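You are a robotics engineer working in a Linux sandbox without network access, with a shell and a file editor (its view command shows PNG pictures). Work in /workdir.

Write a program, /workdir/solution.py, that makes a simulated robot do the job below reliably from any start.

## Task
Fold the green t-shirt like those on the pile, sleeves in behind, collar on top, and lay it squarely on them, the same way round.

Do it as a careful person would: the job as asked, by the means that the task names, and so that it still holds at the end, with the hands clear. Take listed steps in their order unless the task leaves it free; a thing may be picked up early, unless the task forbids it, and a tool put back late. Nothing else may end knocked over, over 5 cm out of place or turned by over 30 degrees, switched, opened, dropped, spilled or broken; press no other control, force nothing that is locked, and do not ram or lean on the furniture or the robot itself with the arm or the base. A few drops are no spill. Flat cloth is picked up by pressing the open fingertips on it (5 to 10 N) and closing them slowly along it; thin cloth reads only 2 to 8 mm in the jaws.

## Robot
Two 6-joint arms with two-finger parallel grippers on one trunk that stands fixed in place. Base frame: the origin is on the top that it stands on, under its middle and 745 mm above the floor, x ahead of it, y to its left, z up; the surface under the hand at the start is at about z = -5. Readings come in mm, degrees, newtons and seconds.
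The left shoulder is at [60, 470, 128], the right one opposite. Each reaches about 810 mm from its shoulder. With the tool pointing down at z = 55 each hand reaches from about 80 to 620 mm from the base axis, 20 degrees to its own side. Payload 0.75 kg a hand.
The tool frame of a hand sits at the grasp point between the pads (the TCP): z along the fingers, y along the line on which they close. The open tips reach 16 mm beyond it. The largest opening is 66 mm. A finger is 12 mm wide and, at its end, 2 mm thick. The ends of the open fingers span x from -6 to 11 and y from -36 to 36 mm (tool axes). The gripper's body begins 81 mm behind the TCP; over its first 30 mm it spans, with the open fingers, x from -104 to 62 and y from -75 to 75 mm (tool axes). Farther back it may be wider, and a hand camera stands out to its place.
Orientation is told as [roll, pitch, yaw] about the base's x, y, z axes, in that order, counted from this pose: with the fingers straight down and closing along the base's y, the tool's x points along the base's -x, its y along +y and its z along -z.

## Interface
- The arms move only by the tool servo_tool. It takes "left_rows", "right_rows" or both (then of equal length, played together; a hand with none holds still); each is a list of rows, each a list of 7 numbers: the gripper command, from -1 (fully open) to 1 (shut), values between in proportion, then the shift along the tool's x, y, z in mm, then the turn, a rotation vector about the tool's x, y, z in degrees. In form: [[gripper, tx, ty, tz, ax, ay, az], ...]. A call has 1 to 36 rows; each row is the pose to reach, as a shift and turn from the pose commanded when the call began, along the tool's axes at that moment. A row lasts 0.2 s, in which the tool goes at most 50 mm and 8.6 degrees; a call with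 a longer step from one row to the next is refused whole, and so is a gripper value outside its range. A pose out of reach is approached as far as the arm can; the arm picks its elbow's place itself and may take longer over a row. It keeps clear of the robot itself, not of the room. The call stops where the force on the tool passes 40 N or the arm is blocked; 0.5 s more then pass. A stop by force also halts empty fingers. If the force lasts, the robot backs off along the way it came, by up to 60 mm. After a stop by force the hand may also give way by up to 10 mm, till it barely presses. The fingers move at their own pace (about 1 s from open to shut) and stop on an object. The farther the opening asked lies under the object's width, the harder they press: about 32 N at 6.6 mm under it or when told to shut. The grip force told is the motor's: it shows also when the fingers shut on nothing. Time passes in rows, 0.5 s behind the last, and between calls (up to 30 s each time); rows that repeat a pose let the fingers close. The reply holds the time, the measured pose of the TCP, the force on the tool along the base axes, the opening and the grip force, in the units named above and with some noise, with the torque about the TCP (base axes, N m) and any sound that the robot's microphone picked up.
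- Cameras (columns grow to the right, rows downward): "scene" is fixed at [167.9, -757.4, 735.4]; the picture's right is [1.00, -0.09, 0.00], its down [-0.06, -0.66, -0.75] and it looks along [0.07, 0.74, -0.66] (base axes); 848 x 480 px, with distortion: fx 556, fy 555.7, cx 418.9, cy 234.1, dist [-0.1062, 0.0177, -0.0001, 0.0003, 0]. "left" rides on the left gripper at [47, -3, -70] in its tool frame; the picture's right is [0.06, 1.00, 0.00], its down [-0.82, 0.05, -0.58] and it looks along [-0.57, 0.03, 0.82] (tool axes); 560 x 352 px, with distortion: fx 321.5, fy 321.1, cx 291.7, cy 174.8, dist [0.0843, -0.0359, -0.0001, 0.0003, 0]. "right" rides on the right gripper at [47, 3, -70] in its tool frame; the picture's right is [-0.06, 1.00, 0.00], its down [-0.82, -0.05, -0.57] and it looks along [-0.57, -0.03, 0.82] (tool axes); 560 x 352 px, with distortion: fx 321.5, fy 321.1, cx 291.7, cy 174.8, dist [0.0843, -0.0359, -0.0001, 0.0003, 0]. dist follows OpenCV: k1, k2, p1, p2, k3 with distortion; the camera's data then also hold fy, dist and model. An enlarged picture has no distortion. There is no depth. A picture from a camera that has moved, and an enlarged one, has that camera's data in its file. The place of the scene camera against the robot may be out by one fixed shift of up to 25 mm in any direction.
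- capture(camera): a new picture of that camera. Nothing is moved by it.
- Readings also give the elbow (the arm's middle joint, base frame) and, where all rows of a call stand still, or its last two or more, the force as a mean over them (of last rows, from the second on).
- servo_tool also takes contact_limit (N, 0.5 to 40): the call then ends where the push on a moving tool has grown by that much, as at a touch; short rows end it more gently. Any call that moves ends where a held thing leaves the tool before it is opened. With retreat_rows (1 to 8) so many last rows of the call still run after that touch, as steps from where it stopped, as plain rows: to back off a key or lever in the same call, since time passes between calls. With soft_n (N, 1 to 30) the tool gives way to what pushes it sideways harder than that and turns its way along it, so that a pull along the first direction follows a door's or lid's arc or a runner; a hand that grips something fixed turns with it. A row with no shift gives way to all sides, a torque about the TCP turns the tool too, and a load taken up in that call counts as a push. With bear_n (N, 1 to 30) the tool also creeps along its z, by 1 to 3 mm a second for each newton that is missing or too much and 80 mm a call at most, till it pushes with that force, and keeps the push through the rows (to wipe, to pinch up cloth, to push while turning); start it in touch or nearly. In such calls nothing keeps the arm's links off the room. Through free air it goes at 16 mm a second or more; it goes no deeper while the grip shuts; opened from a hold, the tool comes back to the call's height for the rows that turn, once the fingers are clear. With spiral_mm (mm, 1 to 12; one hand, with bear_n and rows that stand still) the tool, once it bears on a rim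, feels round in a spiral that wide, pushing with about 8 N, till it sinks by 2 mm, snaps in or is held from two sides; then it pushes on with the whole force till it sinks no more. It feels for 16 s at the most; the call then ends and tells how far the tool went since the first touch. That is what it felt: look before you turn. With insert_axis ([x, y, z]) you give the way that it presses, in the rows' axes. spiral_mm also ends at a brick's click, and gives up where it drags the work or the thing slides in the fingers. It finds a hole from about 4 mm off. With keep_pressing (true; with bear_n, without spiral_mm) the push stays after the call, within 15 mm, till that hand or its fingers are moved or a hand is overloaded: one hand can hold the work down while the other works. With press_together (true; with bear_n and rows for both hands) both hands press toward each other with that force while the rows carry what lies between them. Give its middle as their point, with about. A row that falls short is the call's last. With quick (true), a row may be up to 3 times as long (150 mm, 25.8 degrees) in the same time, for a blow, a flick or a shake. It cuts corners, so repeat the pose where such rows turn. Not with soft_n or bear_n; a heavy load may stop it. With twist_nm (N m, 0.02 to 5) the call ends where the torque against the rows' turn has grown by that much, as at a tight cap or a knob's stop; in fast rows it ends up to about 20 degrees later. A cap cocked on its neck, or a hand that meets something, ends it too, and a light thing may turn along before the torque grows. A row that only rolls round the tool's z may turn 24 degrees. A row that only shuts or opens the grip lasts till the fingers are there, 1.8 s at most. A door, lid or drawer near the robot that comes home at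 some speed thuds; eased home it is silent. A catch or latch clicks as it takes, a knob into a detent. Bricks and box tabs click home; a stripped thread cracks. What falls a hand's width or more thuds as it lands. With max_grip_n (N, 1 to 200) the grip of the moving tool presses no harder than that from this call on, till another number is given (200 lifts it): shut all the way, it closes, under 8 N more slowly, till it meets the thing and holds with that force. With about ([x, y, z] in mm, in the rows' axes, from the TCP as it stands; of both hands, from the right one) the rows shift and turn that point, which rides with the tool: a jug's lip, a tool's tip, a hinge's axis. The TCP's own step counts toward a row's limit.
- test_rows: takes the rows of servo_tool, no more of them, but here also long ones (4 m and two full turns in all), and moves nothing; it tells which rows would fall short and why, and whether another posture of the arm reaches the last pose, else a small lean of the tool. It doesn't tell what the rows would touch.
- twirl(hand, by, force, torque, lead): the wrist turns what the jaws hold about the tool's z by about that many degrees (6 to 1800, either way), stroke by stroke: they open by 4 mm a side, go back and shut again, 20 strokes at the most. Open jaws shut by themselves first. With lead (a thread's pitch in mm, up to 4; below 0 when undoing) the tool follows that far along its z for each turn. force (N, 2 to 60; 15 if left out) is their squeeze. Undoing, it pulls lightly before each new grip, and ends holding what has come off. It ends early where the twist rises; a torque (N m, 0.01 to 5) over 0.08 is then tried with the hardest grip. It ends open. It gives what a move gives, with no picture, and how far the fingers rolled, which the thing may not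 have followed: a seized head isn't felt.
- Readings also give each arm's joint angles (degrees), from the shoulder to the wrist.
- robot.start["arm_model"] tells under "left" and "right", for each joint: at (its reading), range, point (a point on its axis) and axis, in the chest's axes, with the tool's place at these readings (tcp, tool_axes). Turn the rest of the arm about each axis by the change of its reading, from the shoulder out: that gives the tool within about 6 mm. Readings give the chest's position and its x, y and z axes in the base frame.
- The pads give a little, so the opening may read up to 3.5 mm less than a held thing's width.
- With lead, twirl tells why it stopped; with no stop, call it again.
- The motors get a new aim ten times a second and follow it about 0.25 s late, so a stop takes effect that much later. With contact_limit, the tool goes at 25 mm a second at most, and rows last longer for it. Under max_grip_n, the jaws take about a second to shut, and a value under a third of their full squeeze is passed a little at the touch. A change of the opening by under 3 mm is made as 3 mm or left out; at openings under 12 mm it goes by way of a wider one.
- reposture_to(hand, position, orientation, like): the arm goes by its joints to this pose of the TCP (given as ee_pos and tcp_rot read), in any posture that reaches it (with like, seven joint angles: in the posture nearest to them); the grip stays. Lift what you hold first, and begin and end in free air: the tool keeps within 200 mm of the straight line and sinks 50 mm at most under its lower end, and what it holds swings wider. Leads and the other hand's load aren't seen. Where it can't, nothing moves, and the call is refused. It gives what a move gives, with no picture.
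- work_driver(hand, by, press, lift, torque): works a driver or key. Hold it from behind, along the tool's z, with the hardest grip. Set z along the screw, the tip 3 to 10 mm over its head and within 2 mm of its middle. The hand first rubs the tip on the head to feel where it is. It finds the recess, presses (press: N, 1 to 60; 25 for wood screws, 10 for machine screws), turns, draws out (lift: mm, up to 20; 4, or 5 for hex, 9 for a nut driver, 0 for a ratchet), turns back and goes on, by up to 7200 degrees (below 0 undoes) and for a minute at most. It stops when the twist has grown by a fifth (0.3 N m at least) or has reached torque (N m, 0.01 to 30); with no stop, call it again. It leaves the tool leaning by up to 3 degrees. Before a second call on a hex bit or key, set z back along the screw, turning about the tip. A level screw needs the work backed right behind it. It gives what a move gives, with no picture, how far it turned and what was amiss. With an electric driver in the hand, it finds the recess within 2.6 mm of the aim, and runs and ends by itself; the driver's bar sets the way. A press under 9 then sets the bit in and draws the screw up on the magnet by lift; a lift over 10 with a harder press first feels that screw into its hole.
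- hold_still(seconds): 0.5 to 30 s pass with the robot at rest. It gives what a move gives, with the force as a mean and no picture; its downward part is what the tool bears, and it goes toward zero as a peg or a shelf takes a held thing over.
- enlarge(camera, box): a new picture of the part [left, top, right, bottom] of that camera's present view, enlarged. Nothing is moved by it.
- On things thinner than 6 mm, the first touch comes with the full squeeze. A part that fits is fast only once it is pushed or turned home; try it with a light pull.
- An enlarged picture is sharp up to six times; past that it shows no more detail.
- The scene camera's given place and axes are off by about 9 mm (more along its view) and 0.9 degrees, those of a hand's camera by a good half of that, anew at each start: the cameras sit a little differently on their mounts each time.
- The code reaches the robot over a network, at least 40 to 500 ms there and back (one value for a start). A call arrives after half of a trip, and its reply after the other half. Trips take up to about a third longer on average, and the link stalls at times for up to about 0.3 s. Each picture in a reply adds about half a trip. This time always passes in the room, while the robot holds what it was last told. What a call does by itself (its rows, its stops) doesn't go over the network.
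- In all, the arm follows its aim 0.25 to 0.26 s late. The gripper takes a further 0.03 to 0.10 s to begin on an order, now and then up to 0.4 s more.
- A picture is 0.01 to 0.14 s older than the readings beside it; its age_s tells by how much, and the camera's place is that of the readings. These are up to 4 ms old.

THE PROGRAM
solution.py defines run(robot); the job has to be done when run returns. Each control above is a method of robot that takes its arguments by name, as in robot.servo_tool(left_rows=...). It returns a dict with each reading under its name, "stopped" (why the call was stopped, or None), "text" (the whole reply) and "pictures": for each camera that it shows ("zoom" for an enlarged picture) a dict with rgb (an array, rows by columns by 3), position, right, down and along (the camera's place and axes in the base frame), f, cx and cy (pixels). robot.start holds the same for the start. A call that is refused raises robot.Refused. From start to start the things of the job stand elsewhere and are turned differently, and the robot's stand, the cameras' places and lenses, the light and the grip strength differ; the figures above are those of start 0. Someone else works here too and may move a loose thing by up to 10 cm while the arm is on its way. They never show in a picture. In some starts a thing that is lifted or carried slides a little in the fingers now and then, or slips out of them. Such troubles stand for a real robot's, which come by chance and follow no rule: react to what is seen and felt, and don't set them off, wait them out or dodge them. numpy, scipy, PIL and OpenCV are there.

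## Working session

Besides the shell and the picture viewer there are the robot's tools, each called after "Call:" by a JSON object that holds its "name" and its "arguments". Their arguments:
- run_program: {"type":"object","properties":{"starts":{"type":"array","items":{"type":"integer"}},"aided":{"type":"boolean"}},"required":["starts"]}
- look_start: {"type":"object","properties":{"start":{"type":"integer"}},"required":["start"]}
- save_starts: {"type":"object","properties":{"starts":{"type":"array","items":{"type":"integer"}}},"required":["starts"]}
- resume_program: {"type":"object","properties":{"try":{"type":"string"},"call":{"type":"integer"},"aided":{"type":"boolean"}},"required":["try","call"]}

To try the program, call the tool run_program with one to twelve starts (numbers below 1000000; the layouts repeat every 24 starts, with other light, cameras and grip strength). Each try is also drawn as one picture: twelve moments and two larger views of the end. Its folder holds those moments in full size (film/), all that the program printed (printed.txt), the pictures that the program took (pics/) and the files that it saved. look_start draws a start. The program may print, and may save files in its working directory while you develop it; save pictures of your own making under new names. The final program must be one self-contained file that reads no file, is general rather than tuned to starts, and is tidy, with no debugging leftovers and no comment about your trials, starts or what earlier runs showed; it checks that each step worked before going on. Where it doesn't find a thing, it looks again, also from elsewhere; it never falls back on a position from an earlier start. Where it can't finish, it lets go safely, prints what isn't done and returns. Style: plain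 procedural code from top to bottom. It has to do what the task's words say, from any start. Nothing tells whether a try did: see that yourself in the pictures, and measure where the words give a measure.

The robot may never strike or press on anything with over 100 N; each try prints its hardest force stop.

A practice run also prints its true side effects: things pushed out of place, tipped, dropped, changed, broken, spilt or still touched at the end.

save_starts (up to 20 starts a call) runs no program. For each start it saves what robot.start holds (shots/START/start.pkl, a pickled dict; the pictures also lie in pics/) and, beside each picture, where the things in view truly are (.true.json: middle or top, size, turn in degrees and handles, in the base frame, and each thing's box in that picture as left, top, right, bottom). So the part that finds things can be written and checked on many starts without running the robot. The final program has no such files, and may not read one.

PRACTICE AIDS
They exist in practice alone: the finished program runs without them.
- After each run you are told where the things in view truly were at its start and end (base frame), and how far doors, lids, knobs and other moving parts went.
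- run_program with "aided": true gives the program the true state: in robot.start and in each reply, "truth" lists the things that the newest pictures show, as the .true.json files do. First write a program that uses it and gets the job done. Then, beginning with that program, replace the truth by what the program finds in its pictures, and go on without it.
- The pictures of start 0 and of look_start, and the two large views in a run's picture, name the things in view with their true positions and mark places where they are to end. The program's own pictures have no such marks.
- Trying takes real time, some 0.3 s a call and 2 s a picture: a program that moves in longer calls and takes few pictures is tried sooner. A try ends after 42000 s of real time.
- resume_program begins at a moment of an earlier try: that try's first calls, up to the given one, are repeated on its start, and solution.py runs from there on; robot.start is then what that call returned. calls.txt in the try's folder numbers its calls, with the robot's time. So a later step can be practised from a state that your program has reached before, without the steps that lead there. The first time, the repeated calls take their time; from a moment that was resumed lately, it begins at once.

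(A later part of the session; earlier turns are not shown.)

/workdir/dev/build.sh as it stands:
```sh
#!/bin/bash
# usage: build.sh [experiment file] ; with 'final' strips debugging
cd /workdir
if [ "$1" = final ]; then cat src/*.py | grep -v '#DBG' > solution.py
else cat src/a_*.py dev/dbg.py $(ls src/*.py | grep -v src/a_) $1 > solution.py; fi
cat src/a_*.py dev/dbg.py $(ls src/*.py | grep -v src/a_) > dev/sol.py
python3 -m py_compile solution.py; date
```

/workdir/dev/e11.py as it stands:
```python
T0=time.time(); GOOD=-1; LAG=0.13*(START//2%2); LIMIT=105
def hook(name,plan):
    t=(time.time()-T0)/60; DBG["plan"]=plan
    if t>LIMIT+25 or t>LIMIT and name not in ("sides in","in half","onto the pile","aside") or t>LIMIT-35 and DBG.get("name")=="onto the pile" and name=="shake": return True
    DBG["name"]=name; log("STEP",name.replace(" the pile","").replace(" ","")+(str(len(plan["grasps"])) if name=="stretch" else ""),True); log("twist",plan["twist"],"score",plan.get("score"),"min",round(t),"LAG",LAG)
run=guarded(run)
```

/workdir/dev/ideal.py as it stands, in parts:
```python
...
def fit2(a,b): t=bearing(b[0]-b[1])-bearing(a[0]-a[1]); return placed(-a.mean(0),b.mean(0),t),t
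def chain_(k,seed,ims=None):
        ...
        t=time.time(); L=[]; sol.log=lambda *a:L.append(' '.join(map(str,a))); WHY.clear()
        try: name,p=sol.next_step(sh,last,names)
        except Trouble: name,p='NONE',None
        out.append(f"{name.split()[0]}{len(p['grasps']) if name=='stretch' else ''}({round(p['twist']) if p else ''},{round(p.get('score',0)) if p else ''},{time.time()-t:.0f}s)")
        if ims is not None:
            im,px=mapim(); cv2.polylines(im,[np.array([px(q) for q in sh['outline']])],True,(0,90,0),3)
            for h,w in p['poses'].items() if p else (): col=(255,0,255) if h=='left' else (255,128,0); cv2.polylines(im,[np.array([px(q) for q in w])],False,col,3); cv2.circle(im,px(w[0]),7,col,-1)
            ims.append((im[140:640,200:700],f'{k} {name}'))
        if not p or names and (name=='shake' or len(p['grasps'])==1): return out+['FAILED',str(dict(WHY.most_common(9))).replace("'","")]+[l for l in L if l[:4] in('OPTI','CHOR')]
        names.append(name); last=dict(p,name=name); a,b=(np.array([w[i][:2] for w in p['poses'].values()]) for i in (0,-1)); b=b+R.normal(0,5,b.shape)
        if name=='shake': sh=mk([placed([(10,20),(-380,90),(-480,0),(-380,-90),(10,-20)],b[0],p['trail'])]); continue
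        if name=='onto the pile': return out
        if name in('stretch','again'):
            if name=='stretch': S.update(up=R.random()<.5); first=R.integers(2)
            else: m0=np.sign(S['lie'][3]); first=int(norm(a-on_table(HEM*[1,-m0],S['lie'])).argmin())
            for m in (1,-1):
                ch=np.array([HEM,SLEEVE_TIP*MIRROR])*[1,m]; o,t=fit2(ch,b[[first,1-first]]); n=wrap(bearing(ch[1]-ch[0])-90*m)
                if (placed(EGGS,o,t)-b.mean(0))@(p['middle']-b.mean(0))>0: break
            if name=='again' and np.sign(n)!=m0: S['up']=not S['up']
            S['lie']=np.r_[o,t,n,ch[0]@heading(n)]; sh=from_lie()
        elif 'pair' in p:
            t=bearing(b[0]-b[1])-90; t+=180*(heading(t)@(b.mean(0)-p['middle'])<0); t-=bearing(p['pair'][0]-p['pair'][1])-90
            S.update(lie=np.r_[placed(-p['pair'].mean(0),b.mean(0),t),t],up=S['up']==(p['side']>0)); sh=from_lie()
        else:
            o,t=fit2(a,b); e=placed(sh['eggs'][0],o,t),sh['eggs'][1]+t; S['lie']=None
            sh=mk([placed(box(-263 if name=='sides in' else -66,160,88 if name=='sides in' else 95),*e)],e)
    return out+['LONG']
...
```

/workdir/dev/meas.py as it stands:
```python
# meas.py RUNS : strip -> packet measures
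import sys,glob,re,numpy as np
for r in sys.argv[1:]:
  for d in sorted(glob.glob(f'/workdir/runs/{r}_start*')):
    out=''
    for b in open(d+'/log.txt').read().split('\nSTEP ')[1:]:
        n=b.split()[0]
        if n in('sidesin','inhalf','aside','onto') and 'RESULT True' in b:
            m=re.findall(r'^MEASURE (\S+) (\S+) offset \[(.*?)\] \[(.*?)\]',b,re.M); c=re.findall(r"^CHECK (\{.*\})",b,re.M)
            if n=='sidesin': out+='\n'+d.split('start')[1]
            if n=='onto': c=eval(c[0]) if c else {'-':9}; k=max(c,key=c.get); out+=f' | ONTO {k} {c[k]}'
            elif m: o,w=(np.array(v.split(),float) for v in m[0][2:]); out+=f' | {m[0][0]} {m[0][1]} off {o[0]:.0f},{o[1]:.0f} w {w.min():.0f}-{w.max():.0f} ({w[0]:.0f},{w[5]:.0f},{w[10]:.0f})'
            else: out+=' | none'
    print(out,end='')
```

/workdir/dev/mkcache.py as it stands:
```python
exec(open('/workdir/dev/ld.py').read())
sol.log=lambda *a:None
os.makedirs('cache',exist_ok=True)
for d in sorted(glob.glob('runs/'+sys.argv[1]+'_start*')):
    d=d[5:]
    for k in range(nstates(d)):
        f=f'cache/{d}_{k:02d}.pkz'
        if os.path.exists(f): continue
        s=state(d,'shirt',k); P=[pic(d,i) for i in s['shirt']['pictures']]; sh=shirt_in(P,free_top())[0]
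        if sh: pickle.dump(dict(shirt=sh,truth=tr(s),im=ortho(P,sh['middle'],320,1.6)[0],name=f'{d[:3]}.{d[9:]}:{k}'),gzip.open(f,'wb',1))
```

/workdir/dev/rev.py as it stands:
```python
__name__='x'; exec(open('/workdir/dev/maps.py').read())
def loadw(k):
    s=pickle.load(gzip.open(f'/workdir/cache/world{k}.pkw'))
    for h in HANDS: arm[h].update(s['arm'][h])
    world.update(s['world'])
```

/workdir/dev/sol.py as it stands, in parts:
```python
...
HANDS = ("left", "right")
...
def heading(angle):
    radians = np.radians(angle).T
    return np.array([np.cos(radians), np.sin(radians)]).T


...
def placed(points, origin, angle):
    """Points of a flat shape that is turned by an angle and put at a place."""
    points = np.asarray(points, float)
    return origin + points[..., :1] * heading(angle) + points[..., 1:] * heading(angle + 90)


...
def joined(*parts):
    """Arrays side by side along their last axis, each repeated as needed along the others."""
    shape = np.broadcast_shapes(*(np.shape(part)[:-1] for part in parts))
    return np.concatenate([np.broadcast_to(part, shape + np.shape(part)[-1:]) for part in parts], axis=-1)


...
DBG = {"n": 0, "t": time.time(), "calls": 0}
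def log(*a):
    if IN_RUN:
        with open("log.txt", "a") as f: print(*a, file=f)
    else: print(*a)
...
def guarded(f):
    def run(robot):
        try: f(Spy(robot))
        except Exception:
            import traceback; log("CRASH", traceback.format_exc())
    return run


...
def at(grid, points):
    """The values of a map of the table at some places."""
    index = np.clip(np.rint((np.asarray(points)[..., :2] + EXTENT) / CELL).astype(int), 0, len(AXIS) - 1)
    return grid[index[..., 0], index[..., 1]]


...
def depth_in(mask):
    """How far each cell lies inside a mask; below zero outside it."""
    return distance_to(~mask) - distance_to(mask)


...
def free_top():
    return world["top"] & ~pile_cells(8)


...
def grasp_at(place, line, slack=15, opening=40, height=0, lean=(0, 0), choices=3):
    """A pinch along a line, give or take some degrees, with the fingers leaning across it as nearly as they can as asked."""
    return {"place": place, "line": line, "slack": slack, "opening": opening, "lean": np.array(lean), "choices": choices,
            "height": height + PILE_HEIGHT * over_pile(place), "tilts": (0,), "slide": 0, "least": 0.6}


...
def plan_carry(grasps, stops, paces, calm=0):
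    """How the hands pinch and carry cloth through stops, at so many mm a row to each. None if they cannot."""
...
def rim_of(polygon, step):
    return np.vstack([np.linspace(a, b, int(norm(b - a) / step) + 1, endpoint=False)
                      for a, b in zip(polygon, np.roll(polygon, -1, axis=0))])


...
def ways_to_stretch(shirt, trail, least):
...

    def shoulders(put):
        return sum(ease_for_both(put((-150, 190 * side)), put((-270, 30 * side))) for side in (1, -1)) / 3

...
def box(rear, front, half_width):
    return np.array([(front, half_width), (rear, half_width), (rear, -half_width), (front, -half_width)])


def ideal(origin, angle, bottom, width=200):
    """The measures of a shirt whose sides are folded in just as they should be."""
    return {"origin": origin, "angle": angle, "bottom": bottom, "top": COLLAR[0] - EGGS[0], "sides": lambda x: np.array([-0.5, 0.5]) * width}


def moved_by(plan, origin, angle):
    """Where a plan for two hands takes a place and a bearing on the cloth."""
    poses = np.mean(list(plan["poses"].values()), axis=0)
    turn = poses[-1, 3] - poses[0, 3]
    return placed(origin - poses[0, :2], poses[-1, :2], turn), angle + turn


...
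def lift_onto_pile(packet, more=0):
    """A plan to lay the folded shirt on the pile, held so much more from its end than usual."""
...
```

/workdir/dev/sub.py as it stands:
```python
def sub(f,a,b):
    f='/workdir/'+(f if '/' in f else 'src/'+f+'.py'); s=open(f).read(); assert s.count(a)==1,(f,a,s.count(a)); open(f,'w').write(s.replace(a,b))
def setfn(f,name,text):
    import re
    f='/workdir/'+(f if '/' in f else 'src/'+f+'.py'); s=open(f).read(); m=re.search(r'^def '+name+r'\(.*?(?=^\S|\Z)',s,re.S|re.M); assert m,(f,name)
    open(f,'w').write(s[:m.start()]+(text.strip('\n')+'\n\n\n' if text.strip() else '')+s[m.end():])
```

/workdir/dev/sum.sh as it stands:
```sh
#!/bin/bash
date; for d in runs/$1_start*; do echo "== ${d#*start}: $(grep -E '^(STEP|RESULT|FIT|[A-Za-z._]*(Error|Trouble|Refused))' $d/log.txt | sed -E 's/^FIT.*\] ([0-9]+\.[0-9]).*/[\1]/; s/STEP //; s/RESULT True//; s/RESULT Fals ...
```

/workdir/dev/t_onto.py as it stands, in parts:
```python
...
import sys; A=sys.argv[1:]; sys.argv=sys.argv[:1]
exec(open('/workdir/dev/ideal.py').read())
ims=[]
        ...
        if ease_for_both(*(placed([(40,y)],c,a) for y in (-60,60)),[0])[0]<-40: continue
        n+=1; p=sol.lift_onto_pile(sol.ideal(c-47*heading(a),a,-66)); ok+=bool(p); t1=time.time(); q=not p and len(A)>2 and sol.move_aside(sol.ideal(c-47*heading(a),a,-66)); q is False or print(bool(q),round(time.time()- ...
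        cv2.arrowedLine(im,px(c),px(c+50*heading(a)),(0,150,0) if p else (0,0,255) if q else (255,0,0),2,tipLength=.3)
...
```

View /workdir/v/m1.png

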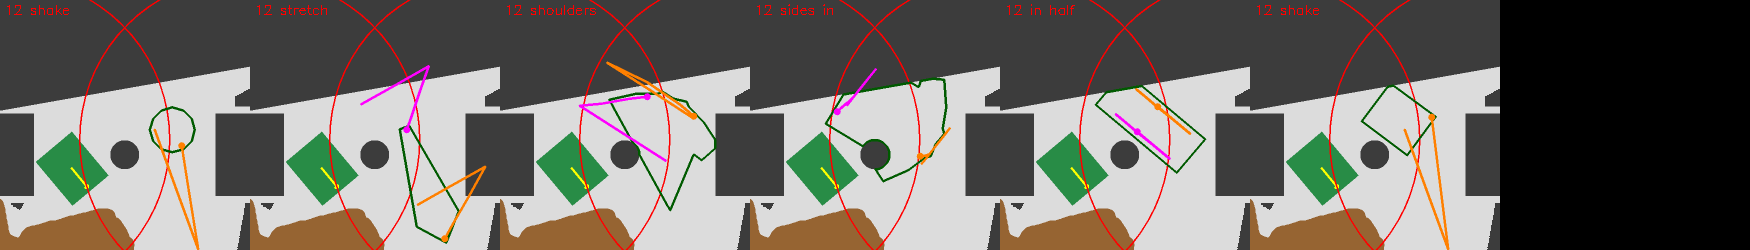

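View /workdir/v/m2.png

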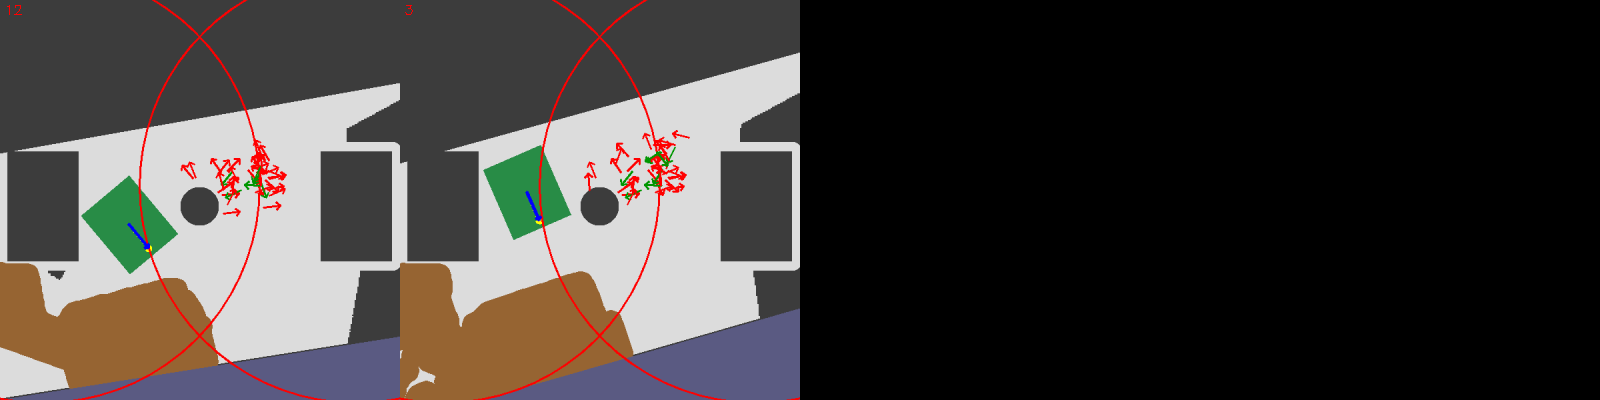

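```bash
cd /workdir; sed -n '/onto the pile/,/^def off_the_pile/p' dev/src_033/i_fold.py | head -90; grep -n "toward" dev/src_034/*.py dev/src_037/*.py
```

```text
# ---------------------------------------------------------------- onto the pile
# One hand draws the folded shirt by the middle of its last fold. The shirt swings about a pivot near its collar.

PIVOT = 55.0  # from the middle of the folded shirt
DRAW_HEIGHT, CLIMB_HEIGHT = 20.0, 138.0  # of the hand over the table, away from the pile and over it
CLIMB_SHORTENING = 70.0  # by how much the hand is nearer to the pivot when it has climbed


def track(begin, goals, last_angle):
    """Steps (x, y, angle) of the pivot as the shirt is drawn fold first to goals, and turned on the spot."""
    steps = [begin]
    for goal in [*goals, None]:
        *place, angle = steps[-1]
        turn = wrap((last_angle if goal is None else bearing(place - goal)) - angle)
        steps += list(np.linspace(steps[-1], (*place, angle + turn), int(abs(turn) / 15) + 2)[1:])
        if goal is not None:
            steps += list(np.linspace(steps[-1], (*goal, angle + turn), int(norm(goal - place) / 50) + 2)[1:])
    return np.array(steps)


def swept(steps, points):
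    """Where points, given from the pivot, are at each step."""
    turned = np.exp(1j * np.radians(steps[:, 2:])) * (np.reshape(points, (-1, 2)) @ [1, 1j])
    return steps[:, None, :2] + np.dstack([turned.real, turned.imag])


def draw_along(shirt, steps, hand):
    """A plan to draw the folded shirt along a track. Near the pile its fold is raised, so that it does not shove."""
    edge = extent(shirt, steps[0, :2], steps[0, 2], 0, 6)[0]
    grasp = grasp_at(swept(steps, (edge + 10, 0))[0, 0], steps[0, 2], 15, 56, 2)
    way = swept(steps, (edge + 26, 0))[:, 0]
    raised = np.interp(at(distance_to(pile_cells(0)), way), (50, 130), (1, 0)) * over_pile(steps[-1, :2])
    turns = np.cumsum(np.diff(steps[:, 2], prepend=steps[0, 2]) * (1 - LAG * raised))
    stops = np.c_[way + CLIMB_SHORTENING * raised[:, None] * (swept(steps, (1, 0))[:, 0] - steps[:, :2]),
                  DRAW_HEIGHT + raised * (CLIMB_HEIGHT - DRAW_HEIGHT), turns].tolist()
    stops.append([*way[-1], DRAW_HEIGHT + raised[-1] * PILE_HEIGHT, turns[-1]])
    plan = plan_carry({hand: grasp}, {hand: stops}, [45] * len(stops))
    upright = plan and norm(np.array(plan["poses"][hand])[:, 4:]).max() < 25
    return upright and dict(plan, middle=placed((-PIVOT, 0), steps[-1, :2], steps[-1, 2]), steps=steps)


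def ways_onto_pile(shirt, packet):
    """Named plans to draw the folded shirt onto the pile, or else as far toward it as one hand gets it."""
    middle = (packet["bottom"] + packet["top"] - 8) / 2
    begin = np.r_[placed((middle + PIVOT, 0), packet["origin"], packet["angle"]), packet["angle"]]
    goals = placed([(PIVOT + 25, 0), (PIVOT, 0)], *world["pile"])
    rim = rim_of(box(-115 - PIVOT, 115 - PIVOT, 92), 45)
    room, from_pile = depth_in(world["top"]), distance_to(pile_cells(0))

    def cost(steps):
        places, moves = swept(steps, rim), np.abs(np.diff(steps, axis=0))
        arrived = norm(steps[1:, :2] - goals[1]) < 30
        cramped = np.maximum(20 - at(room, places).min(axis=1), 0)[1:] * ~arrived
        touching = np.maximum(15 - at(from_pile, places).min(axis=1), 0)[1:] * ~arrived
        return (4 * cramped + moves[:, 2] * (0.6 + 1.9 * arrived + touching) + 0.2 * norm(moves[:, :2])).sum()

    detours = [[]] + [[goals[0] + distance * heading(world["pile"][1] + angle)]
                      for distance in range(220, 461, 40) for angle in range(-120, 121, 10)]
    tracks = sorted((track(begin, [*detour, *goals], world["pile"][1]) for detour in detours), key=cost)
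    hands = sorted(HANDS, key=lambda hand: norm(goals[1] - SHOULDER[hand][:2]))
    for steps in tracks[:12:2]:
        log("TRACK", round(cost(steps)), steps[0], "swing on pile", np.ptp(steps[norm(steps[:, :2] - goals[1]) < 30, 2]))  #DBG
        yield "onto the pile", draw_along(shirt, steps, hands[0])
        clear = np.flatnonzero(at(from_pile, swept(steps, rim)).min(axis=1) > 30)
        for count, hand in itertools.product(clear[clear > 2][::-2], hands[::-1]):
            yield "toward the pile", draw_along(shirt, steps[:count + 1], hand)


def misfit_on_pile(shirt):
    """By how much the edges of the shirt, which lay like that on the table, are off those of the pile at most."""
    pictures, eggs = see_pile([(1, 1), (-1, 1), (-0.6, 0), (-1, -1), (1, -1)])
    save_state("shirt", shirt=dict(pictures=pictures, middle=world["pile"][0])); log_fit()  #DBG
    if eggs is None:
        return np.inf
    outline = placed(seen_from(shirt["outline"], *shirt["eggs"]), eggs[1, :2], bearing(eggs[2] - eggs[0]) + 90)
    both = outline_of(largest_part(from_above(pictures, 50)[0] & pile_cells(150)))
    reaches = [np.r_[points.max(axis=0), -points.min(axis=0)] - np.tile(PILE_SIZE / 2, 2)
               for points in (seen_from(outline, *world["pile"]), seen_from(both, *world["pile"]))]
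    log("CHECK", *reaches, eggs[:, 2] - world["table"], round(wrap(bearing(eggs[2] - eggs[0]) + 90 - world["pile"][1])))  #DBG
    return np.abs(reaches).max()


def off_the_pile():
dev/src_034/e_survey.py:43:        toward, wanted = bearing(SHOULDER[hand] - near), len(views) + 10
dev/src_034/e_survey.py:46:            eye = near + (260 + 220 * distance + 4 * k) * (rot_z(toward + 150 * swing - 75) @ rot_y(12 + 33 * slant))[:, 2]
dev/src_037/e_survey.py:43:        toward, wanted = bearing(SHOULDER[hand] - near), len(views) + 10
dev/src_037/e_survey.py:46:            eye = near + (260 + 220 * distance + 4 * k) * (rot_z(toward + 150 * swing - 75) @ rot_y(12 + 33 * slant))[:, 2]
```

```bash
cd /workdir; export OMP_NUM_THREADS=1; cat > /tmp/e.py <<'EOF'
exec(open('/workdir/dev/sub.py').read())
setfn('i_fold','move_aside','''
def draw_aside(packet):
    """A plan to draw the folded shirt by its fold, along an arc, to where the hands get it onto the pile."""
    origin, angle, bottom, pivot = packet["origin"], packet["angle"], packet["bottom"], packet["top"] - 62
    grasp = grasp_at(placed((bottom + 10, 0), origin, angle), angle, 15, 56, 2)
    rim, room = rim_of(box(bottom, packet["top"], 92), 45), depth_in(free_top())
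    least_room = min(at(room, placed(rim, origin, angle)).min(), 5) - 5
    arcs = itertools.product(range(-120, 121, 15), (0, 30, 60, 110, 200))
    for turn, run in sorted(arcs, key=lambda arc: 2 * abs(arc[0]) + arc[1])[1:]:
        turns = np.linspace(0, turn, 9)
        pivots = placed((pivot, 0), origin, angle) - np.cumsum(run / 9 * heading(angle + turns), axis=0)
        origins = placed((-pivot, 0), pivots, angle + turns)
        if at(room, placed(rim[:, None], origins, angle + turns)).min() < least_room:
            continue
        stops = joined(placed((bottom + 26, 0), origins, angle + turns), [20], turns[:, None]).tolist()
        plans = filter(None, (plan_carry({hand: grasp}, {hand: stops}, [45] * 9) for hand in HANDS))
        plan = min(plans, key=lambda plan: plan["twist"] + plan["off"], default=None)
        if plan and lift_onto_pile(ideal(origins[-1], angle + turn, bottom)):
            return dict(plan, middle=placed((50, 0), origins[-1], angle + turn))
    return None
''')
sub('j_main','move_aside','draw_aside')
sub('dev/t_onto.py','move_aside','draw_aside')
sub('dev/ideal.py',"(name=='shake' or len(p['grasps'])==1)","(name=='shake' or len(p['grasps'])==1 and name!='aside')")
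sub('dev/ideal.py',"o,t=fit2(a,b); e=","o,t=fit2(a,b) if len(a)>1 else sol.moved_by(p,np.zeros(2),0); e=")
EOF
python3 /tmp/e.py; dev/build.sh dev/e11.py; (timeout 300 python3 -u dev/t_onto.py 25,44,47 10 a > /tmp/a1.txt 2>&1 &); timeout 300 python3 -u dev/t_onto.py 12,3 12 a; echo; sleep 20; cat /tmp/a1.txt
```

```text
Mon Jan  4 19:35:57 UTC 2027
False 1; True 6; False 1; False 0; True 1; False 0; False 0; True 28; False 0; True 1; True 2; 12 [-56. 210.] 220 1 12 50 {'mast': 488, 'all': 474, 'l': 403, 'r': 309, 'lpinch': 308, 'rpinch': 66, 'arms': 18}
False 1; True 1; True 1; True 3; True 2; True 4; True 1; False 0; True 1; False 0; False 0; True 4; 3 [ 42. 217.] 204 0 12 22 {'all': 706, 'lpinch': 636, 'mast': 205, 'r': 84, 'l': 83, 'rpinch': 39, 'arms': 6}

True 2; True 1; True 1; False 3; 25 [  45. -215.] -34 6 10 19 {'all': 682, 'rpinch': 670, 'mast': 116, 'l': 90, 'arms': 41, 'r': 9}
True 56; True 6; 
```

```bash
cd /workdir; export OMP_NUM_THREADS=1; cat > dev/e11.py <<'EOF'
T0=time.time(); LIMIT=190
def hook(name,plan):
    t=(time.time()-T0)/60; DBG["plan"]=plan
    if t>LIMIT+20 or t>LIMIT and name not in ("sides in","in half","onto the pile","aside") or t>LIMIT-30 and DBG.get("name")=="onto the pile" and name=="shake": return True
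    DBG["name"]=name; log("STEP",name.replace(" the pile","").replace(" ","")+(str(len(plan["grasps"])) if name=="stretch" else ""),True); log("twist",plan["twist"],"score",plan.get("score"),"min",round(t))
run=guarded(run)
EOF
dev/build.sh dev/e11.py; mkdir -p /tmp/mk; cd /tmp/mk; timeout 420 python3 -u /workdir/dev/mock.py 018_start2 130,90,0 2>&1 | grep -v '^  #' | cut -c1-200 | head -50; cat /tmp/a1.txt
```

```text
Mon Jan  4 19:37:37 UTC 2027
PILE 34.999999999999986 [-0.2  0. ]
FLAT 0.9944490131578947
CHORD 1 -263.9333077721828 144.05841339049155 [-157.  157.]
CHORD -1 -264.05606706877313 141.956114441785 [-157.  157.]
STEP sidesin True
twist 30.0 score 43.69817940409126 min 0
PLAN r [146.    1.    3.5  90.    0.    0. ] -> [ 410.1 -134.5   16.   200.     0.     0. ] l [520.   13.2   7.8 270.   30.    0. ] -> [269.9 214.5  16.  380.  -10.3  28.2]
RESULT True
PILE 34.999999999999986 [-0. -0.]
MEASURE -262 162 offset [-2.2  6. ] [182. 183. 182. 183. 182. 183. 183. 183. 182. 182. 180. 180.]
STEP inhalf True
twist 19.999999999999993 score None min 0
PLAN l [331.2  36.3   7.4 292.  -27.8 -11.2] -> [372.4 -65.6  20.  292.  -20.3 -29.8] r [206.3 -14.1   9.5 112.   27.8  11.2] -> [ 247.5 -116.1   20.   112.    27.8   11.2]
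RESULT True
PILE 34.999999999999986 [ 0. -0.]
MEASURE -78 159 offset [ 3.7 13.4] [181. 184. 187. 191. 192. 194. 195. 197. 201. 201. 197. 180.]
STEP onto True
twist 20.0 score None min 0
PLAN r [307.7  47.5   5.8 186.1 -35.   26.4] -> [ 127.1 -297.6   56.    70.    32.3    1. ] l [204.2   7.6   0.2  21.1  29.9  11.5] -> [ 136.9 -187.1   56.   -95.    -2.8  -31.9]
RESULT True
CHECK {'sticks out': 0.27, 'falls short': 1.25, 'not square': 7.37, 'lumpy': 9.61, 'askew': 0.31, 'off the middle': 0.03} [14.5 12.5 12.5]
PILE 34.999999999999986 [-0.  0.]
PILE 34.999999999999986 [ 0. -0.]
PILE 34.999999999999986 [0. 0.]
PILE 34.999999999999986 [-0. -0.]
Trouble the shirt is not to be found within reach on the table
Not done: the shirt is not to be found within reach on the table.
real 35.218167304992676 sim 322.1999999999999
True 2; True 1; True 1; False 3; 25 [  45. -215.] -34 6 10 19 {'all': 682, 'rpinch': 670, 'mast': 116, 'l': 90, 'arms': 41, 'r': 9}
True 56; True 6; True 1; True 1; False 4; 44 [ -18. -205.] 15 5 10 82 {'all': 1014, 'rpinch': 909, 'l': 341, 'mast': 206, 'r': 130, 'lpinch': 72, 'arms': 37}
True 10; 
```

```bash
cd /workdir; pkill -f t_onto; rm -rf dev/src_043; cp -r src dev/src_043; dev/build.sh dev/e11.py; df -h /workdir | tail -1; du -sh runs
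```

```text
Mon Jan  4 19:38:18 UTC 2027
/dev/vda        252G   19G   64G  23% /
14G	runs
```

Call:
{"name": "run_program", "arguments": {"starts": [50,52,53,55,57,61,63,66,68,71,75,84], "aided": true}}

```text
start 50: the simulator could not run this start; take another

start 52: the simulator could not run this start; take another

start 53: the simulator could not run this start; take another

start 55: the simulator could not run this start; take another

start 57: the simulator could not run this start; take another

start 61: the simulator could not run this start; take another

start 63: the simulator could not run this start; take another

start 66: the simulator could not run this start; take another

start 68: the simulator could not run this start; take another

start 71: the simulator could not run this start; take another

start 75: the simulator could not run this start; take another

start 84: the simulator could not run this start; take another
```

```bash
cd /workdir; ls -d runs/04[3-9]* 2>/dev/null; ls runs/043_start50 2>/dev/null | head; free -m; ps aux --sort=-%mem | head -8 | cut -c1-150; df -h /workdir /tmp | tail -2
```

```text
               total        used        free      shared  buff/cache   available
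Mem:            3984         379        3226          13         639        3604
Swap:              0           0           0
USER       PID %CPU %MEM    VSZ   RSS TTY      STAT START   TIME COMMAND
root         1  0.4  0.3  68376 15204 ?        S<Ll Jan03   5:31 /process_api --firecracker-init --addr 0.0.0.0:2024 --max-ws-buffer-size 32768 --bloc
agent    16590  0.0  0.1   7112  4212 ?        R    19:38   0:00 ps aux --sort=-%mem
agent      448  0.0  0.0   6076  3548 ?        Ss   Jan03   0:00 bash /dev/fd/3
agent    16592  0.0  0.0   7696  3308 ?        S    19:38   0:00 cut -c1-150
agent    16582  0.0  0.0   6076  3292 ?        S    19:38   0:00 bash /dev/fd/3
agent    16591  0.0  0.0   7696  3204 ?        S    19:38   0:00 head -8
/dev/vda        252G   19G   64G  23% /
/dev/vda        252G   19G   64G  23% /
```

Call:
{"name": "run_program", "arguments": {"starts": [98,100,101,103,105,109,111,114,116,119,99,108], "aided": true}}

```text
start 98: the program ran to its end; ended at 1881 s after 803 calls; force stops 0; side effects: none; picture: runs/044_start98/film.png
truly, at the start (base frame, mm): green t-shirt middle [164.0, 107.0, 18.0], its own corners (two of the hem, then the upper outer ends) [[112.0, 87.0, -1.0], [169.0, 112.0, -2.0], [193.0, 43.0, -3.0], [129.0, 225.0, -2.0]], the middle of its top edge [213.0, 139.0, -2.0], 22% lying open; washing basket middle [459.0, -429.0, 61.0], turned -92.0 degrees; porch cactus middle [629.0, 579.0, 77.0], turned -96.0 degrees; folded green t-shirt middle [94.0, -242.0, 27.0], turned -96.0 degrees; folded green t-shirt middle [92.0, -251.0, 6.0], turned -98.0 degrees
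truly, at the end (base frame, mm): green t-shirt middle [89.0, -246.0, 52.0], its own corners (two of the hem, then the upper outer ends) [[176.0, -182.0, 45.0], [157.0, -291.0, 43.0], [135.0, -217.0, 44.0], [154.0, -277.0, 52.0]], the middle of its top edge [210.0, -255.0, 40.0], 29% lying open; folded green t-shirt middle [94.0, -242.0, 27.0], turned -96.0 degrees; folded green t-shirt middle [92.0, -251.0, 6.0], turned -98.0 degrees
The shirt is folded and lies on the pile.

start 100: the program ran to its end; ended at 2575 s after 1033 calls; force stops 0; side effects: none; picture: runs/044_start100/film.png
truly, at the start (base frame, mm): green t-shirt middle [157.0, 136.0, 16.0], its own corners (two of the hem, then the upper outer ends) [[108.0, 111.0, -3.0], [161.0, 142.0, -4.0], [192.0, 75.0, -5.0], [109.0, 249.0, -4.0]], the middle of its top edge [202.0, 173.0, -4.0], 22% lying open; washing basket middle [474.0, -320.0, 59.0], turned -93.0 degrees; folded green t-shirt middle [198.0, -208.0, 25.0], turned -90.0 degrees; folded green t-shirt middle [200.0, -212.0, 4.0], turned -93.0 degrees
truly, at the end (base frame, mm): green t-shirt middle [194.0, -212.0, 50.0], its own corners (two of the hem, then the upper outer ends) [[272.0, -152.0, 37.0], [237.0, -273.0, 37.0], [240.0, -161.0, 48.0], [251.0, -250.0, 54.0]], the middle of its top edge [308.0, -211.0, 37.0], 28% lying open
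Not done: cut off.

start 101: the program ran to its end; ended at 665 s after 306 calls; force stops 0; side effects: none; picture: runs/044_start101/film.png
truly, at the start (base frame, mm): green t-shirt middle [125.0, 191.0, 18.0], its own corners (two of the hem, then the upper outer ends) [[73.0, 170.0, -1.0], [129.0, 196.0, -3.0], [154.0, 127.0, -3.0], [86.0, 308.0, -3.0]], the middle of its top edge [172.0, 224.0, -2.0], 22% lying open; washing basket middle [583.0, -278.0, 61.0], turned -78.0 degrees; folded green t-shirt middle [170.0, -216.0, 27.0], turned -99.0 degrees; folded green t-shirt middle [166.0, -224.0, 6.0], turned -102.0 degrees
truly, at the end (base frame, mm): green t-shirt middle [160.0, -211.0, 54.0], its own corners (two of the hem, then the upper outer ends) [[195.0, -179.0, 39.0], [234.0, -273.0, 39.0], [211.0, -149.0, 68.0], [190.0, -250.0, 46.0]], the middle of its top edge [272.0, -207.0, 39.0], 27% lying open; folded green t-shirt middle [170.0, -216.0, 27.0], turned -99.0 degrees; folded green t-shirt middle [166.0, -224.0, 6.0], turned -102.0 degrees
The shirt is folded and lies on the pile.

start 103: the program ran to its end; ended at 1302 s after 572 calls; force stops 0; side effects: none; picture: runs/044_start103/film.png
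truly, at the start (base frame, mm): green t-shirt middle [142.0, 130.0, 20.0], its own corners (two of the hem, then the upper outer ends) [[93.0, 104.0, 1.0], [146.0, 136.0, -1.0], [179.0, 71.0, -1.0], [90.0, 242.0, -1.0]], the middle of its top edge [185.0, 169.0, 0.0], 22% lying open; washing basket middle [540.0, -311.0, 63.0], turned -85.0 degrees; folded green t-shirt middle [166.0, -179.0, 29.0], turned -85.0 degrees; folded green t-shirt middle [168.0, -185.0, 8.0], turned -87.0 degrees; porch cactus middle [576.0, 710.0, 78.0], turned -89.0 degrees
truly, at the end (base frame, mm): green t-shirt middle [159.0, -175.0, 56.0], its own corners (two of the hem, then the upper outer ends) [[209.0, -107.0, 41.0], [201.0, -236.0, 41.0], [208.0, -126.0, 59.0], [207.0, -199.0, 55.0]], the middle of its top edge [270.0, -167.0, 41.0], 28% lying open; folded green t-shirt middle [166.0, -179.0, 29.0], turned -85.0 degrees; folded green t-shirt middle [168.0, -185.0, 8.0], turned -87.0 degrees
The shirt is folded and lies on the pile.

start 105: the program ran to its end; ended at 878 s after 378 calls; force stops 0; side effects: none; picture: runs/044_start105/film.png
truly, at the start (base frame, mm): green t-shirt middle [99.0, 229.0, 18.0], its own corners (two of the hem, then the upper outer ends) [[44.0, 222.0, 0.0], [104.0, 234.0, -2.0], [112.0, 161.0, -2.0], [90.0, 352.0, -2.0]], the middle of its top edge [153.0, 250.0, -1.0], 22% lying open; washing basket middle [524.0, -251.0, 62.0], turned -80.0 degrees; folded green t-shirt middle [165.0, -208.0, 28.0], turned -88.0 degrees; folded green t-shirt middle [165.0, -220.0, 7.0], turned -91.0 degrees
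truly, at the end (base frame, mm): green t-shirt middle [162.0, -206.0, 52.0], its own corners (two of the hem, then the upper outer ends) [[241.0, -140.0, 41.0], [250.0, -241.0, 42.0], [211.0, -162.0, 57.0], [189.0, -258.0, 51.0]], the middle of its top edge [275.0, -184.0, 40.0], 28% lying open; folded green t-shirt middle [165.0, -208.0, 28.0], turned -88.0 degrees; folded green t-shirt middle [165.0, -220.0, 7.0], turned -91.0 degrees; washing basket middle [524.0, -251.0, 62.0], turned -80.0 degrees
The shirt is folded and lies on the pile.

start 109: the program ran to its end; ended at 2523 s after 1014 calls; force stops 0; side effects: none; picture: runs/044_start109/film.png
truly, at the start (base frame, mm): green t-shirt middle [173.0, 47.0, 22.0], its own corners (two of the hem, then the upper outer ends) [[121.0, 27.0, 3.0], [177.0, 53.0, 2.0], [201.0, -17.0, 1.0], [137.0, 165.0, 1.0]], the middle of its top edge [221.0, 79.0, 2.0], 22% lying open; folded green t-shirt middle [126.0, -259.0, 31.0], turned -108.0 degrees; folded green t-shirt middle [121.0, -272.0, 10.0], turned -111.0 degrees
truly, at the end (base frame, mm): green t-shirt middle [224.0, 99.0, 13.0], its own corners (two of the hem, then the upper outer ends) [[319.0, 68.0, 3.0], [206.0, 41.0, 1.0], [283.0, 83.0, 17.0], [277.0, 50.0, 17.0]], the middle of its top edge [248.0, -9.0, 2.0], 30% lying open; folded green t-shirt middle [127.0, -259.0, 31.0], turned -108.0 degrees; folded green t-shirt middle [121.0, -272.0, 10.0], turned -111.0 degrees
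Not done: cut off.

start 111: the program ran to its end; ended at 927 s after 375 calls; force stops 0; side effects: none; picture: runs/044_start111/film.png
truly, at the start (base frame, mm): green t-shirt middle [68.0, 130.0, 17.0], its own corners (two of the hem, then the upper outer ends) [[27.0, 92.0, -2.0], [70.0, 137.0, -3.0], [119.0, 82.0, -4.0], [-11.0, 225.0, -3.0]], the middle of its top edge [100.0, 178.0, -3.0], 22% lying open; washing basket middle [557.0, -274.0, 60.0], turned -73.0 degrees; porch cactus middle [382.0, 733.0, 76.0], turned -77.0 degrees; folded green t-shirt middle [102.0, -215.0, 26.0], turned -69.0 degrees; folded green t-shirt middle [105.0, -218.0, 5.0], turned -72.0 degrees
truly, at the end (base frame, mm): green t-shirt middle [98.0, -226.0, 53.0], its own corners (two of the hem, then the upper outer ends) [[128.0, -129.0, 44.0], [174.0, -258.0, 41.0], [114.0, -169.0, 59.0], [169.0, -232.0, 38.0]], the middle of its top edge [206.0, -197.0, 39.0], 28% lying open; folded green t-shirt middle [102.0, -215.0, 26.0], turned -69.0 degrees; folded green t-shirt middle [105.0, -218.0, 5.0], turned -72.0 degrees
The shirt is folded and lies on the pile.

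start 114: the program ran to its end; ended at 1526 s after 609 calls; force stops 0; side effects: farm tee is still touched; picture: runs/044_start114/film.png
truly, at the start (base frame, mm): green t-shirt middle [139.0, -250.0, 16.0], its own corners (two of the hem, then the upper outer ends) [[183.0, -216.0, -3.0], [136.0, -257.0, -5.0], [93.0, -197.0, -5.0], [208.0, -352.0, -5.0]], the middle of its top edge [103.0, -295.0, -4.0], 22% lying open
truly, at the end (base frame, mm): green t-shirt middle [192.0, -168.0, 3.0], its own corners (two of the hem, then the upper outer ends) [[-11.0, -47.0, 6.0], [171.0, -2.0, 9.0], [310.0, -229.0, 1.0], [73.0, -308.0, -5.0]], the middle of its top edge [282.0, -325.0, -4.0], 64% lying open; folded green t-shirt middle [-42.0, 156.0, 25.0], turned 101.0 degrees; folded green t-shirt middle [-42.0, 166.0, 4.0], turned 98.0 degrees; washing basket middle [-358.0, 177.0, 59.0], turned 107.0 degrees
Not done: cut off.

start 116: the program ran to its end; ended at 2295 s after 1039 calls; force stops 0; side effects: none; picture: runs/044_start116/film.png
truly, at the start (base frame, mm): green t-shirt middle [28.0, 181.0, 20.0], its own corners (two of the hem, then the upper outer ends) [[-27.0, 179.0, 1.0], [34.0, 184.0, 0.0], [34.0, 111.0, 0.0], [34.0, 303.0, 0.0]], the middle of its top edge [84.0, 194.0, 0.0], 22% lying open; washing basket middle [340.0, -313.0, 64.0], turned -93.0 degrees; porch cactus middle [524.0, 692.0, 79.0], turned -97.0 degrees
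truly, at the end (base frame, mm): green t-shirt middle [260.0, 131.0, 11.0], its own corners (two of the hem, then the upper outer ends) [[173.0, 84.0, 0.0], [122.0, -84.0, 7.0], [269.0, 163.0, 0.0], [326.0, 349.0, 3.0]], the middle of its top edge [369.0, 227.0, 0.0], 56% lying open; folded green t-shirt middle [-15.0, -210.0, 30.0], turned -76.0 degrees; folded green t-shirt middle [-14.0, -217.0, 9.0], turned -79.0 degrees; washing basket middle [340.0, -313.0, 64.0], turned -93.0 degrees
Not done: cut off.

start 119: the program ran to its end; ended at 1914 s after 876 calls; force stops 0; side effects: none; picture: runs/044_start119/film.png
truly, at the start (base frame, mm): green t-shirt middle [-11.0, 150.0, 18.0], its own corners (two of the hem, then the upper outer ends) [[-66.0, 151.0, 0.0], [-5.0, 153.0, -2.0], [-9.0, 80.0, -2.0], [1.0, 272.0, -2.0]], the middle of its top edge [46.0, 161.0, -1.0], 22% lying open; washing basket middle [326.0, -312.0, 62.0], turned -91.0 degrees; porch cactus middle [466.0, 700.0, 77.0], turned -95.0 degrees
truly, at the end (base frame, mm): green t-shirt middle [204.0, 137.0, 10.0], its own corners (two of the hem, then the upper outer ends) [[230.0, 245.0, 2.0], [292.0, 151.0, -2.0], [252.0, 193.0, 3.0], [277.0, 124.0, 23.0]], the middle of its top edge [292.0, 204.0, -2.0], 29% lying open; folded green t-shirt middle [-43.0, -234.0, 28.0], turned -65.0 degrees; folded green t-shirt middle [-42.0, -246.0, 7.0], turned -68.0 degrees; washing basket middle [326.0, -312.0, 62.0], turned -91.0 degrees
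Not done: cut off.

start 99: the program ran to its end; ended at 1651 s after 672 calls; force stops 0; side effects: none; picture: runs/044_start99/film.png
truly, at the start (base frame, mm): green t-shirt middle [84.0, -240.0, 20.0], its own corners (two of the hem, then the upper outer ends) [[126.0, -204.0, 1.0], [81.0, -247.0, 0.0], [35.0, -189.0, -1.0], [157.0, -339.0, -1.0]], the middle of its top edge [49.0, -286.0, 0.0], 22% lying open
truly, at the end (base frame, mm): green t-shirt middle [-102.0, -180.0, 14.0], its own corners (two of the hem, then the upper outer ends) [[-110.0, -238.0, 5.0], [-253.0, -215.0, 0.0], [-274.0, -219.0, 0.0], [136.0, -87.0, 6.0]], the middle of its top edge [-106.0, -112.0, 0.0], 40% lying open; folded green t-shirt middle [37.0, 229.0, 29.0], turned 119.0 degrees; folded green t-shirt middle [39.0, 227.0, 8.0], turned 110.0 degrees
Not done: cut off.

start 108: the program ran to its end; ended at 1387 s after 655 calls; force stops 0; side effects: farm tee is still touched; picture: runs/044_start108/film.png
truly, at the start (base frame, mm): green t-shirt middle [68.0, -156.0, 19.0], its own corners (two of the hem, then the upper outer ends) [[118.0, -133.0, 1.0], [63.0, -161.0, -1.0], [36.0, -93.0, -1.0], [110.0, -271.0, -1.0]], the middle of its top edge [21.0, -190.0, -1.0], 22% lying open
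truly, at the end (base frame, mm): green t-shirt middle [94.0, -238.0, 4.0], its own corners (two of the hem, then the upper outer ends) [[298.0, -119.0, -30.0], [66.0, -14.0, 6.0], [-158.0, -239.0, 2.0], [209.0, -392.0, -1.0]], the middle of its top edge [36.0, -365.0, -1.0], 80% lying open; folded green t-shirt middle [-56.0, 216.0, 29.0], turned 129.0 degrees; folded green t-shirt middle [-60.0, 227.0, 8.0], turned 126.0 degrees
Not done: cut off.
```

```bash
cd /workdir; export OMP_NUM_THREADS=1; (timeout 900 python3 dev/mkcache.py 044 > /tmp/mc.txt 2>&1 &) ; dev/sum.sh 044 | sed 's/stretch2/st/g; s/shoulders/shl/g; s/Trouble cut off//' | cut -c1-520; timeout 100 python3 dev/meas.py 044 | cut -c1-200
```

```text
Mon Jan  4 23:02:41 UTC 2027
== 100: shake FAIL shake st edge sidesin inhalf onto shake trail st shake st edge shl hem sidesin shake trail st [3.9] again [7.1] shl hem sidesin inhalf shake trail st edge sidesin shake trail st [5.1] again [6.3] shl hem sidesin inhalf onto  
== 101: shake trail trail trail st edge shl sidesin inhalf onto 
== 103: shake st [5.0] hem [4.7] shl [14.2] hem sidesin inhalf shl [11.1] hem sidesin inhalf shl [10.9] hem sidesin inhalf collar FAIL shl sidesin inhalf onto 
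== 105: shake trail st [6.7] shl hem sidesin collar [8.9] hem shl sidesin inhalf onto 
== 108: shake trail st [4.3] shl [11.5] shake st [5.2] shl [9.8] shake st [6.8] shl sidesin inhalf shake trail st [12.5] shake st [7.5] shl sidesin shake trail st shake st [5.3] leftside  
== 109: shake trail trail st shake trail st edge [13.5] rightside [16.0] shake st [7.3] shl hem sidesin shake st shake trail st shake st [5.6] again [7.0] shl hem sidesin inhalf onto shake trail st [11.7] shake st shake st [7.5] again [5.8] shl hem sidesin inhalf  
== 111: shake FAIL shake FAIL shake trail st [7.7] shl sidesin inhalf shl [11.0] edge sidesin inhalf onto 
== 114: shake trail trail st [4.3] again [5.7] shl [9.5] collar shake st [6.9] shl [13.2] rightside [6.0] shake trail st [6.2] shl [10.6] rightside [12.0] collar [9.1] shake st [5.4] shl [11.6] collar [7.8] again [8.3] leftside [15.0]  
== 116: shake trail st [8.0] shl rightside sidesin inhalf shl [8.4] rightside sidesin shake st [4.5] rightside [17.1] [9.6] shl [14.5] hem sidesin inhalf collar shake st [7.7] shl sidesin inhalf onto shake trail st edge leftside hem sidesin shake trail st [7.3] again [6.4] leftside rightside sidesin shake trail  
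== 119: shake trail st [5.4] shl sidesin inhalf shl rightside sidesin shake st shake st [6.1] hem leftside rightside sidesin FAIL sidesin shake trail trail st [10.3] leftside rightside shl collar [11.8] shake trail st edge shl sidesin inhalf  
== 98: shake trail st shake st [8.0] leftside [14.1] edge [12.7] hem [11.4] rightside [15.5] shake st [7.1] hem [5.9] shl [13.0] hem sidesin inhalf onto FAIL onto shake trail st edge shl hem sidesin inhalf shl [10.0] leftside sidesin inhalf onto 
== 99: shake st shake st [5.7] shake st [7.0] rightside shake st [5.8] shl [9.4] leftside shake trail st shake st [4.0] rightside [13.1] shake st [5.3] again [3.9] shl [12.6] shake st shake  

100 | -264 169 off 4,-8 w 150-161 (160,150,158) | -63 164 off 5,7 w 163-196 (163,182,188) | ONTO sticks out 1.35
100 | none
100 | -264 163 off 10,7 w 145-165 (165,146,157) | -72 165 off 22,27 w 163-212 (163,195,185)
100 | -260 167 off 16,3 w 133-166 (166,146,134)
100 | -265 168 off 0,-1 w 155-175 (175,163,161) | -61 163 off 1,8 w 167-196 (167,180,192) | ONTO sticks out 1.5
101 | -267 165 off 5,-0 w 146-178 (178,162,159) | -66 159 off -0,-3 w 165-192 (174,185,184) | ONTO askew 0.7
103 | -268 169 off -2,-1 w 161-174 (170,172,163) | -60 159 off 1,7 w 178-224 (178,206,223)
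103 | -266 165 off -2,3 w 160-186 (186,160,168) | -55 161 off 2,5 w 185-217 (185,202,211)
103 | -265 170 off 10,18 w 161-180 (180,167,166) | -60 162 off 17,23 w 174-211 (174,193,205)
103 | -270 164 off 5,-1 w 162-184 (184,165,164) | -63 155 off 9,13 w 174-202 (174,193,193) | ONTO falls short 0.72
105 | -269 170 off 14,21 w 166-190 (190,182,174)
105 | -269 166 off -6,-11 w 165-180 (180,171,170) | -67 158 off -2,-9 w 178-196 (179,184,196) | ONTO sticks out 0.58
108 | -263 167 off 4,17 w 161-188 (161,188,183) | -63 162 off -1,16 w 173-212 (173,203,205)
108 | -259 160 off 6,32 w 171-191 (171,184,184)
109 | -261 172 off 12,25 w 156-180 (180,162,167)
109 | -257 168 off -14,-19 w 174-181 (179,181,174) | -66 169 off -16,-16 w 181-200 (181,185,199) | ONTO sticks out 1.65
109 | -265 172 off 15,17 w 175-190 (190,185,177) | -55 159 off 16,21 w 186-215 (186,196,212)
111 | -267 159 off 1,4 w 159-187 (187,167,167) | -68 159 off 12,15 w 182-220 (183,204,206)
111 | -276 159 off -4,7 w 148-176 (176,152,159) | -75 155 off 11,14 w 173-206 (173,198,186) | ONTO off the middle 0.85
116 | -268 168 off -3,-11 w 164-193 (193,178,172) | -59 164 off 0,3 w 184-223 (184,208,208)
116 | none
116 | -268 167 off 1,-2 w 145-161 (161,145,151) | -59 163 off 8,10 w 154-196 (154,175,191)
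116 | -266 155 off 9,17 w 165-187 (186,180,165) | -80 158 off 8,8 w 174-194 (174,183,193) | ONTO sticks out 1.96
116 | -268 167 off -2,-5 w 141-162 (162,153,144)
116 | none
119 | -267 166 off 1,8 w 150-180 (180,168,154) | -63 162 off 6,7 w 175-220 (175,197,218)
119 | -267 166 off -3,0 w 135-174 (174,149,149)
119 | -261 170 off 11,3 w 134-167 (167,153,159)
119 | -268 170 off 2,-15 w 155-188 (188,160,161) | -59 169 off 6,18 w 174-221 (174,195,220)
98 | -261 166 off -7,-15 w 154-175 (160,174,172) | -58 183 off -4,-4 w 173-193 (173,184,190) | ONTO sticks out 3.81
98 | -264 171 off -11,-15 w 181-185 (184,183,181) | -58 171 off -13,-14 w 186-222 (186,201,222)
98 | -264 164 off 3,-2 w 171-179 (177,174,176) | -64 168 off 2,1 w 172-200 (172,188,200) | ONTO sticks out 0.58
```

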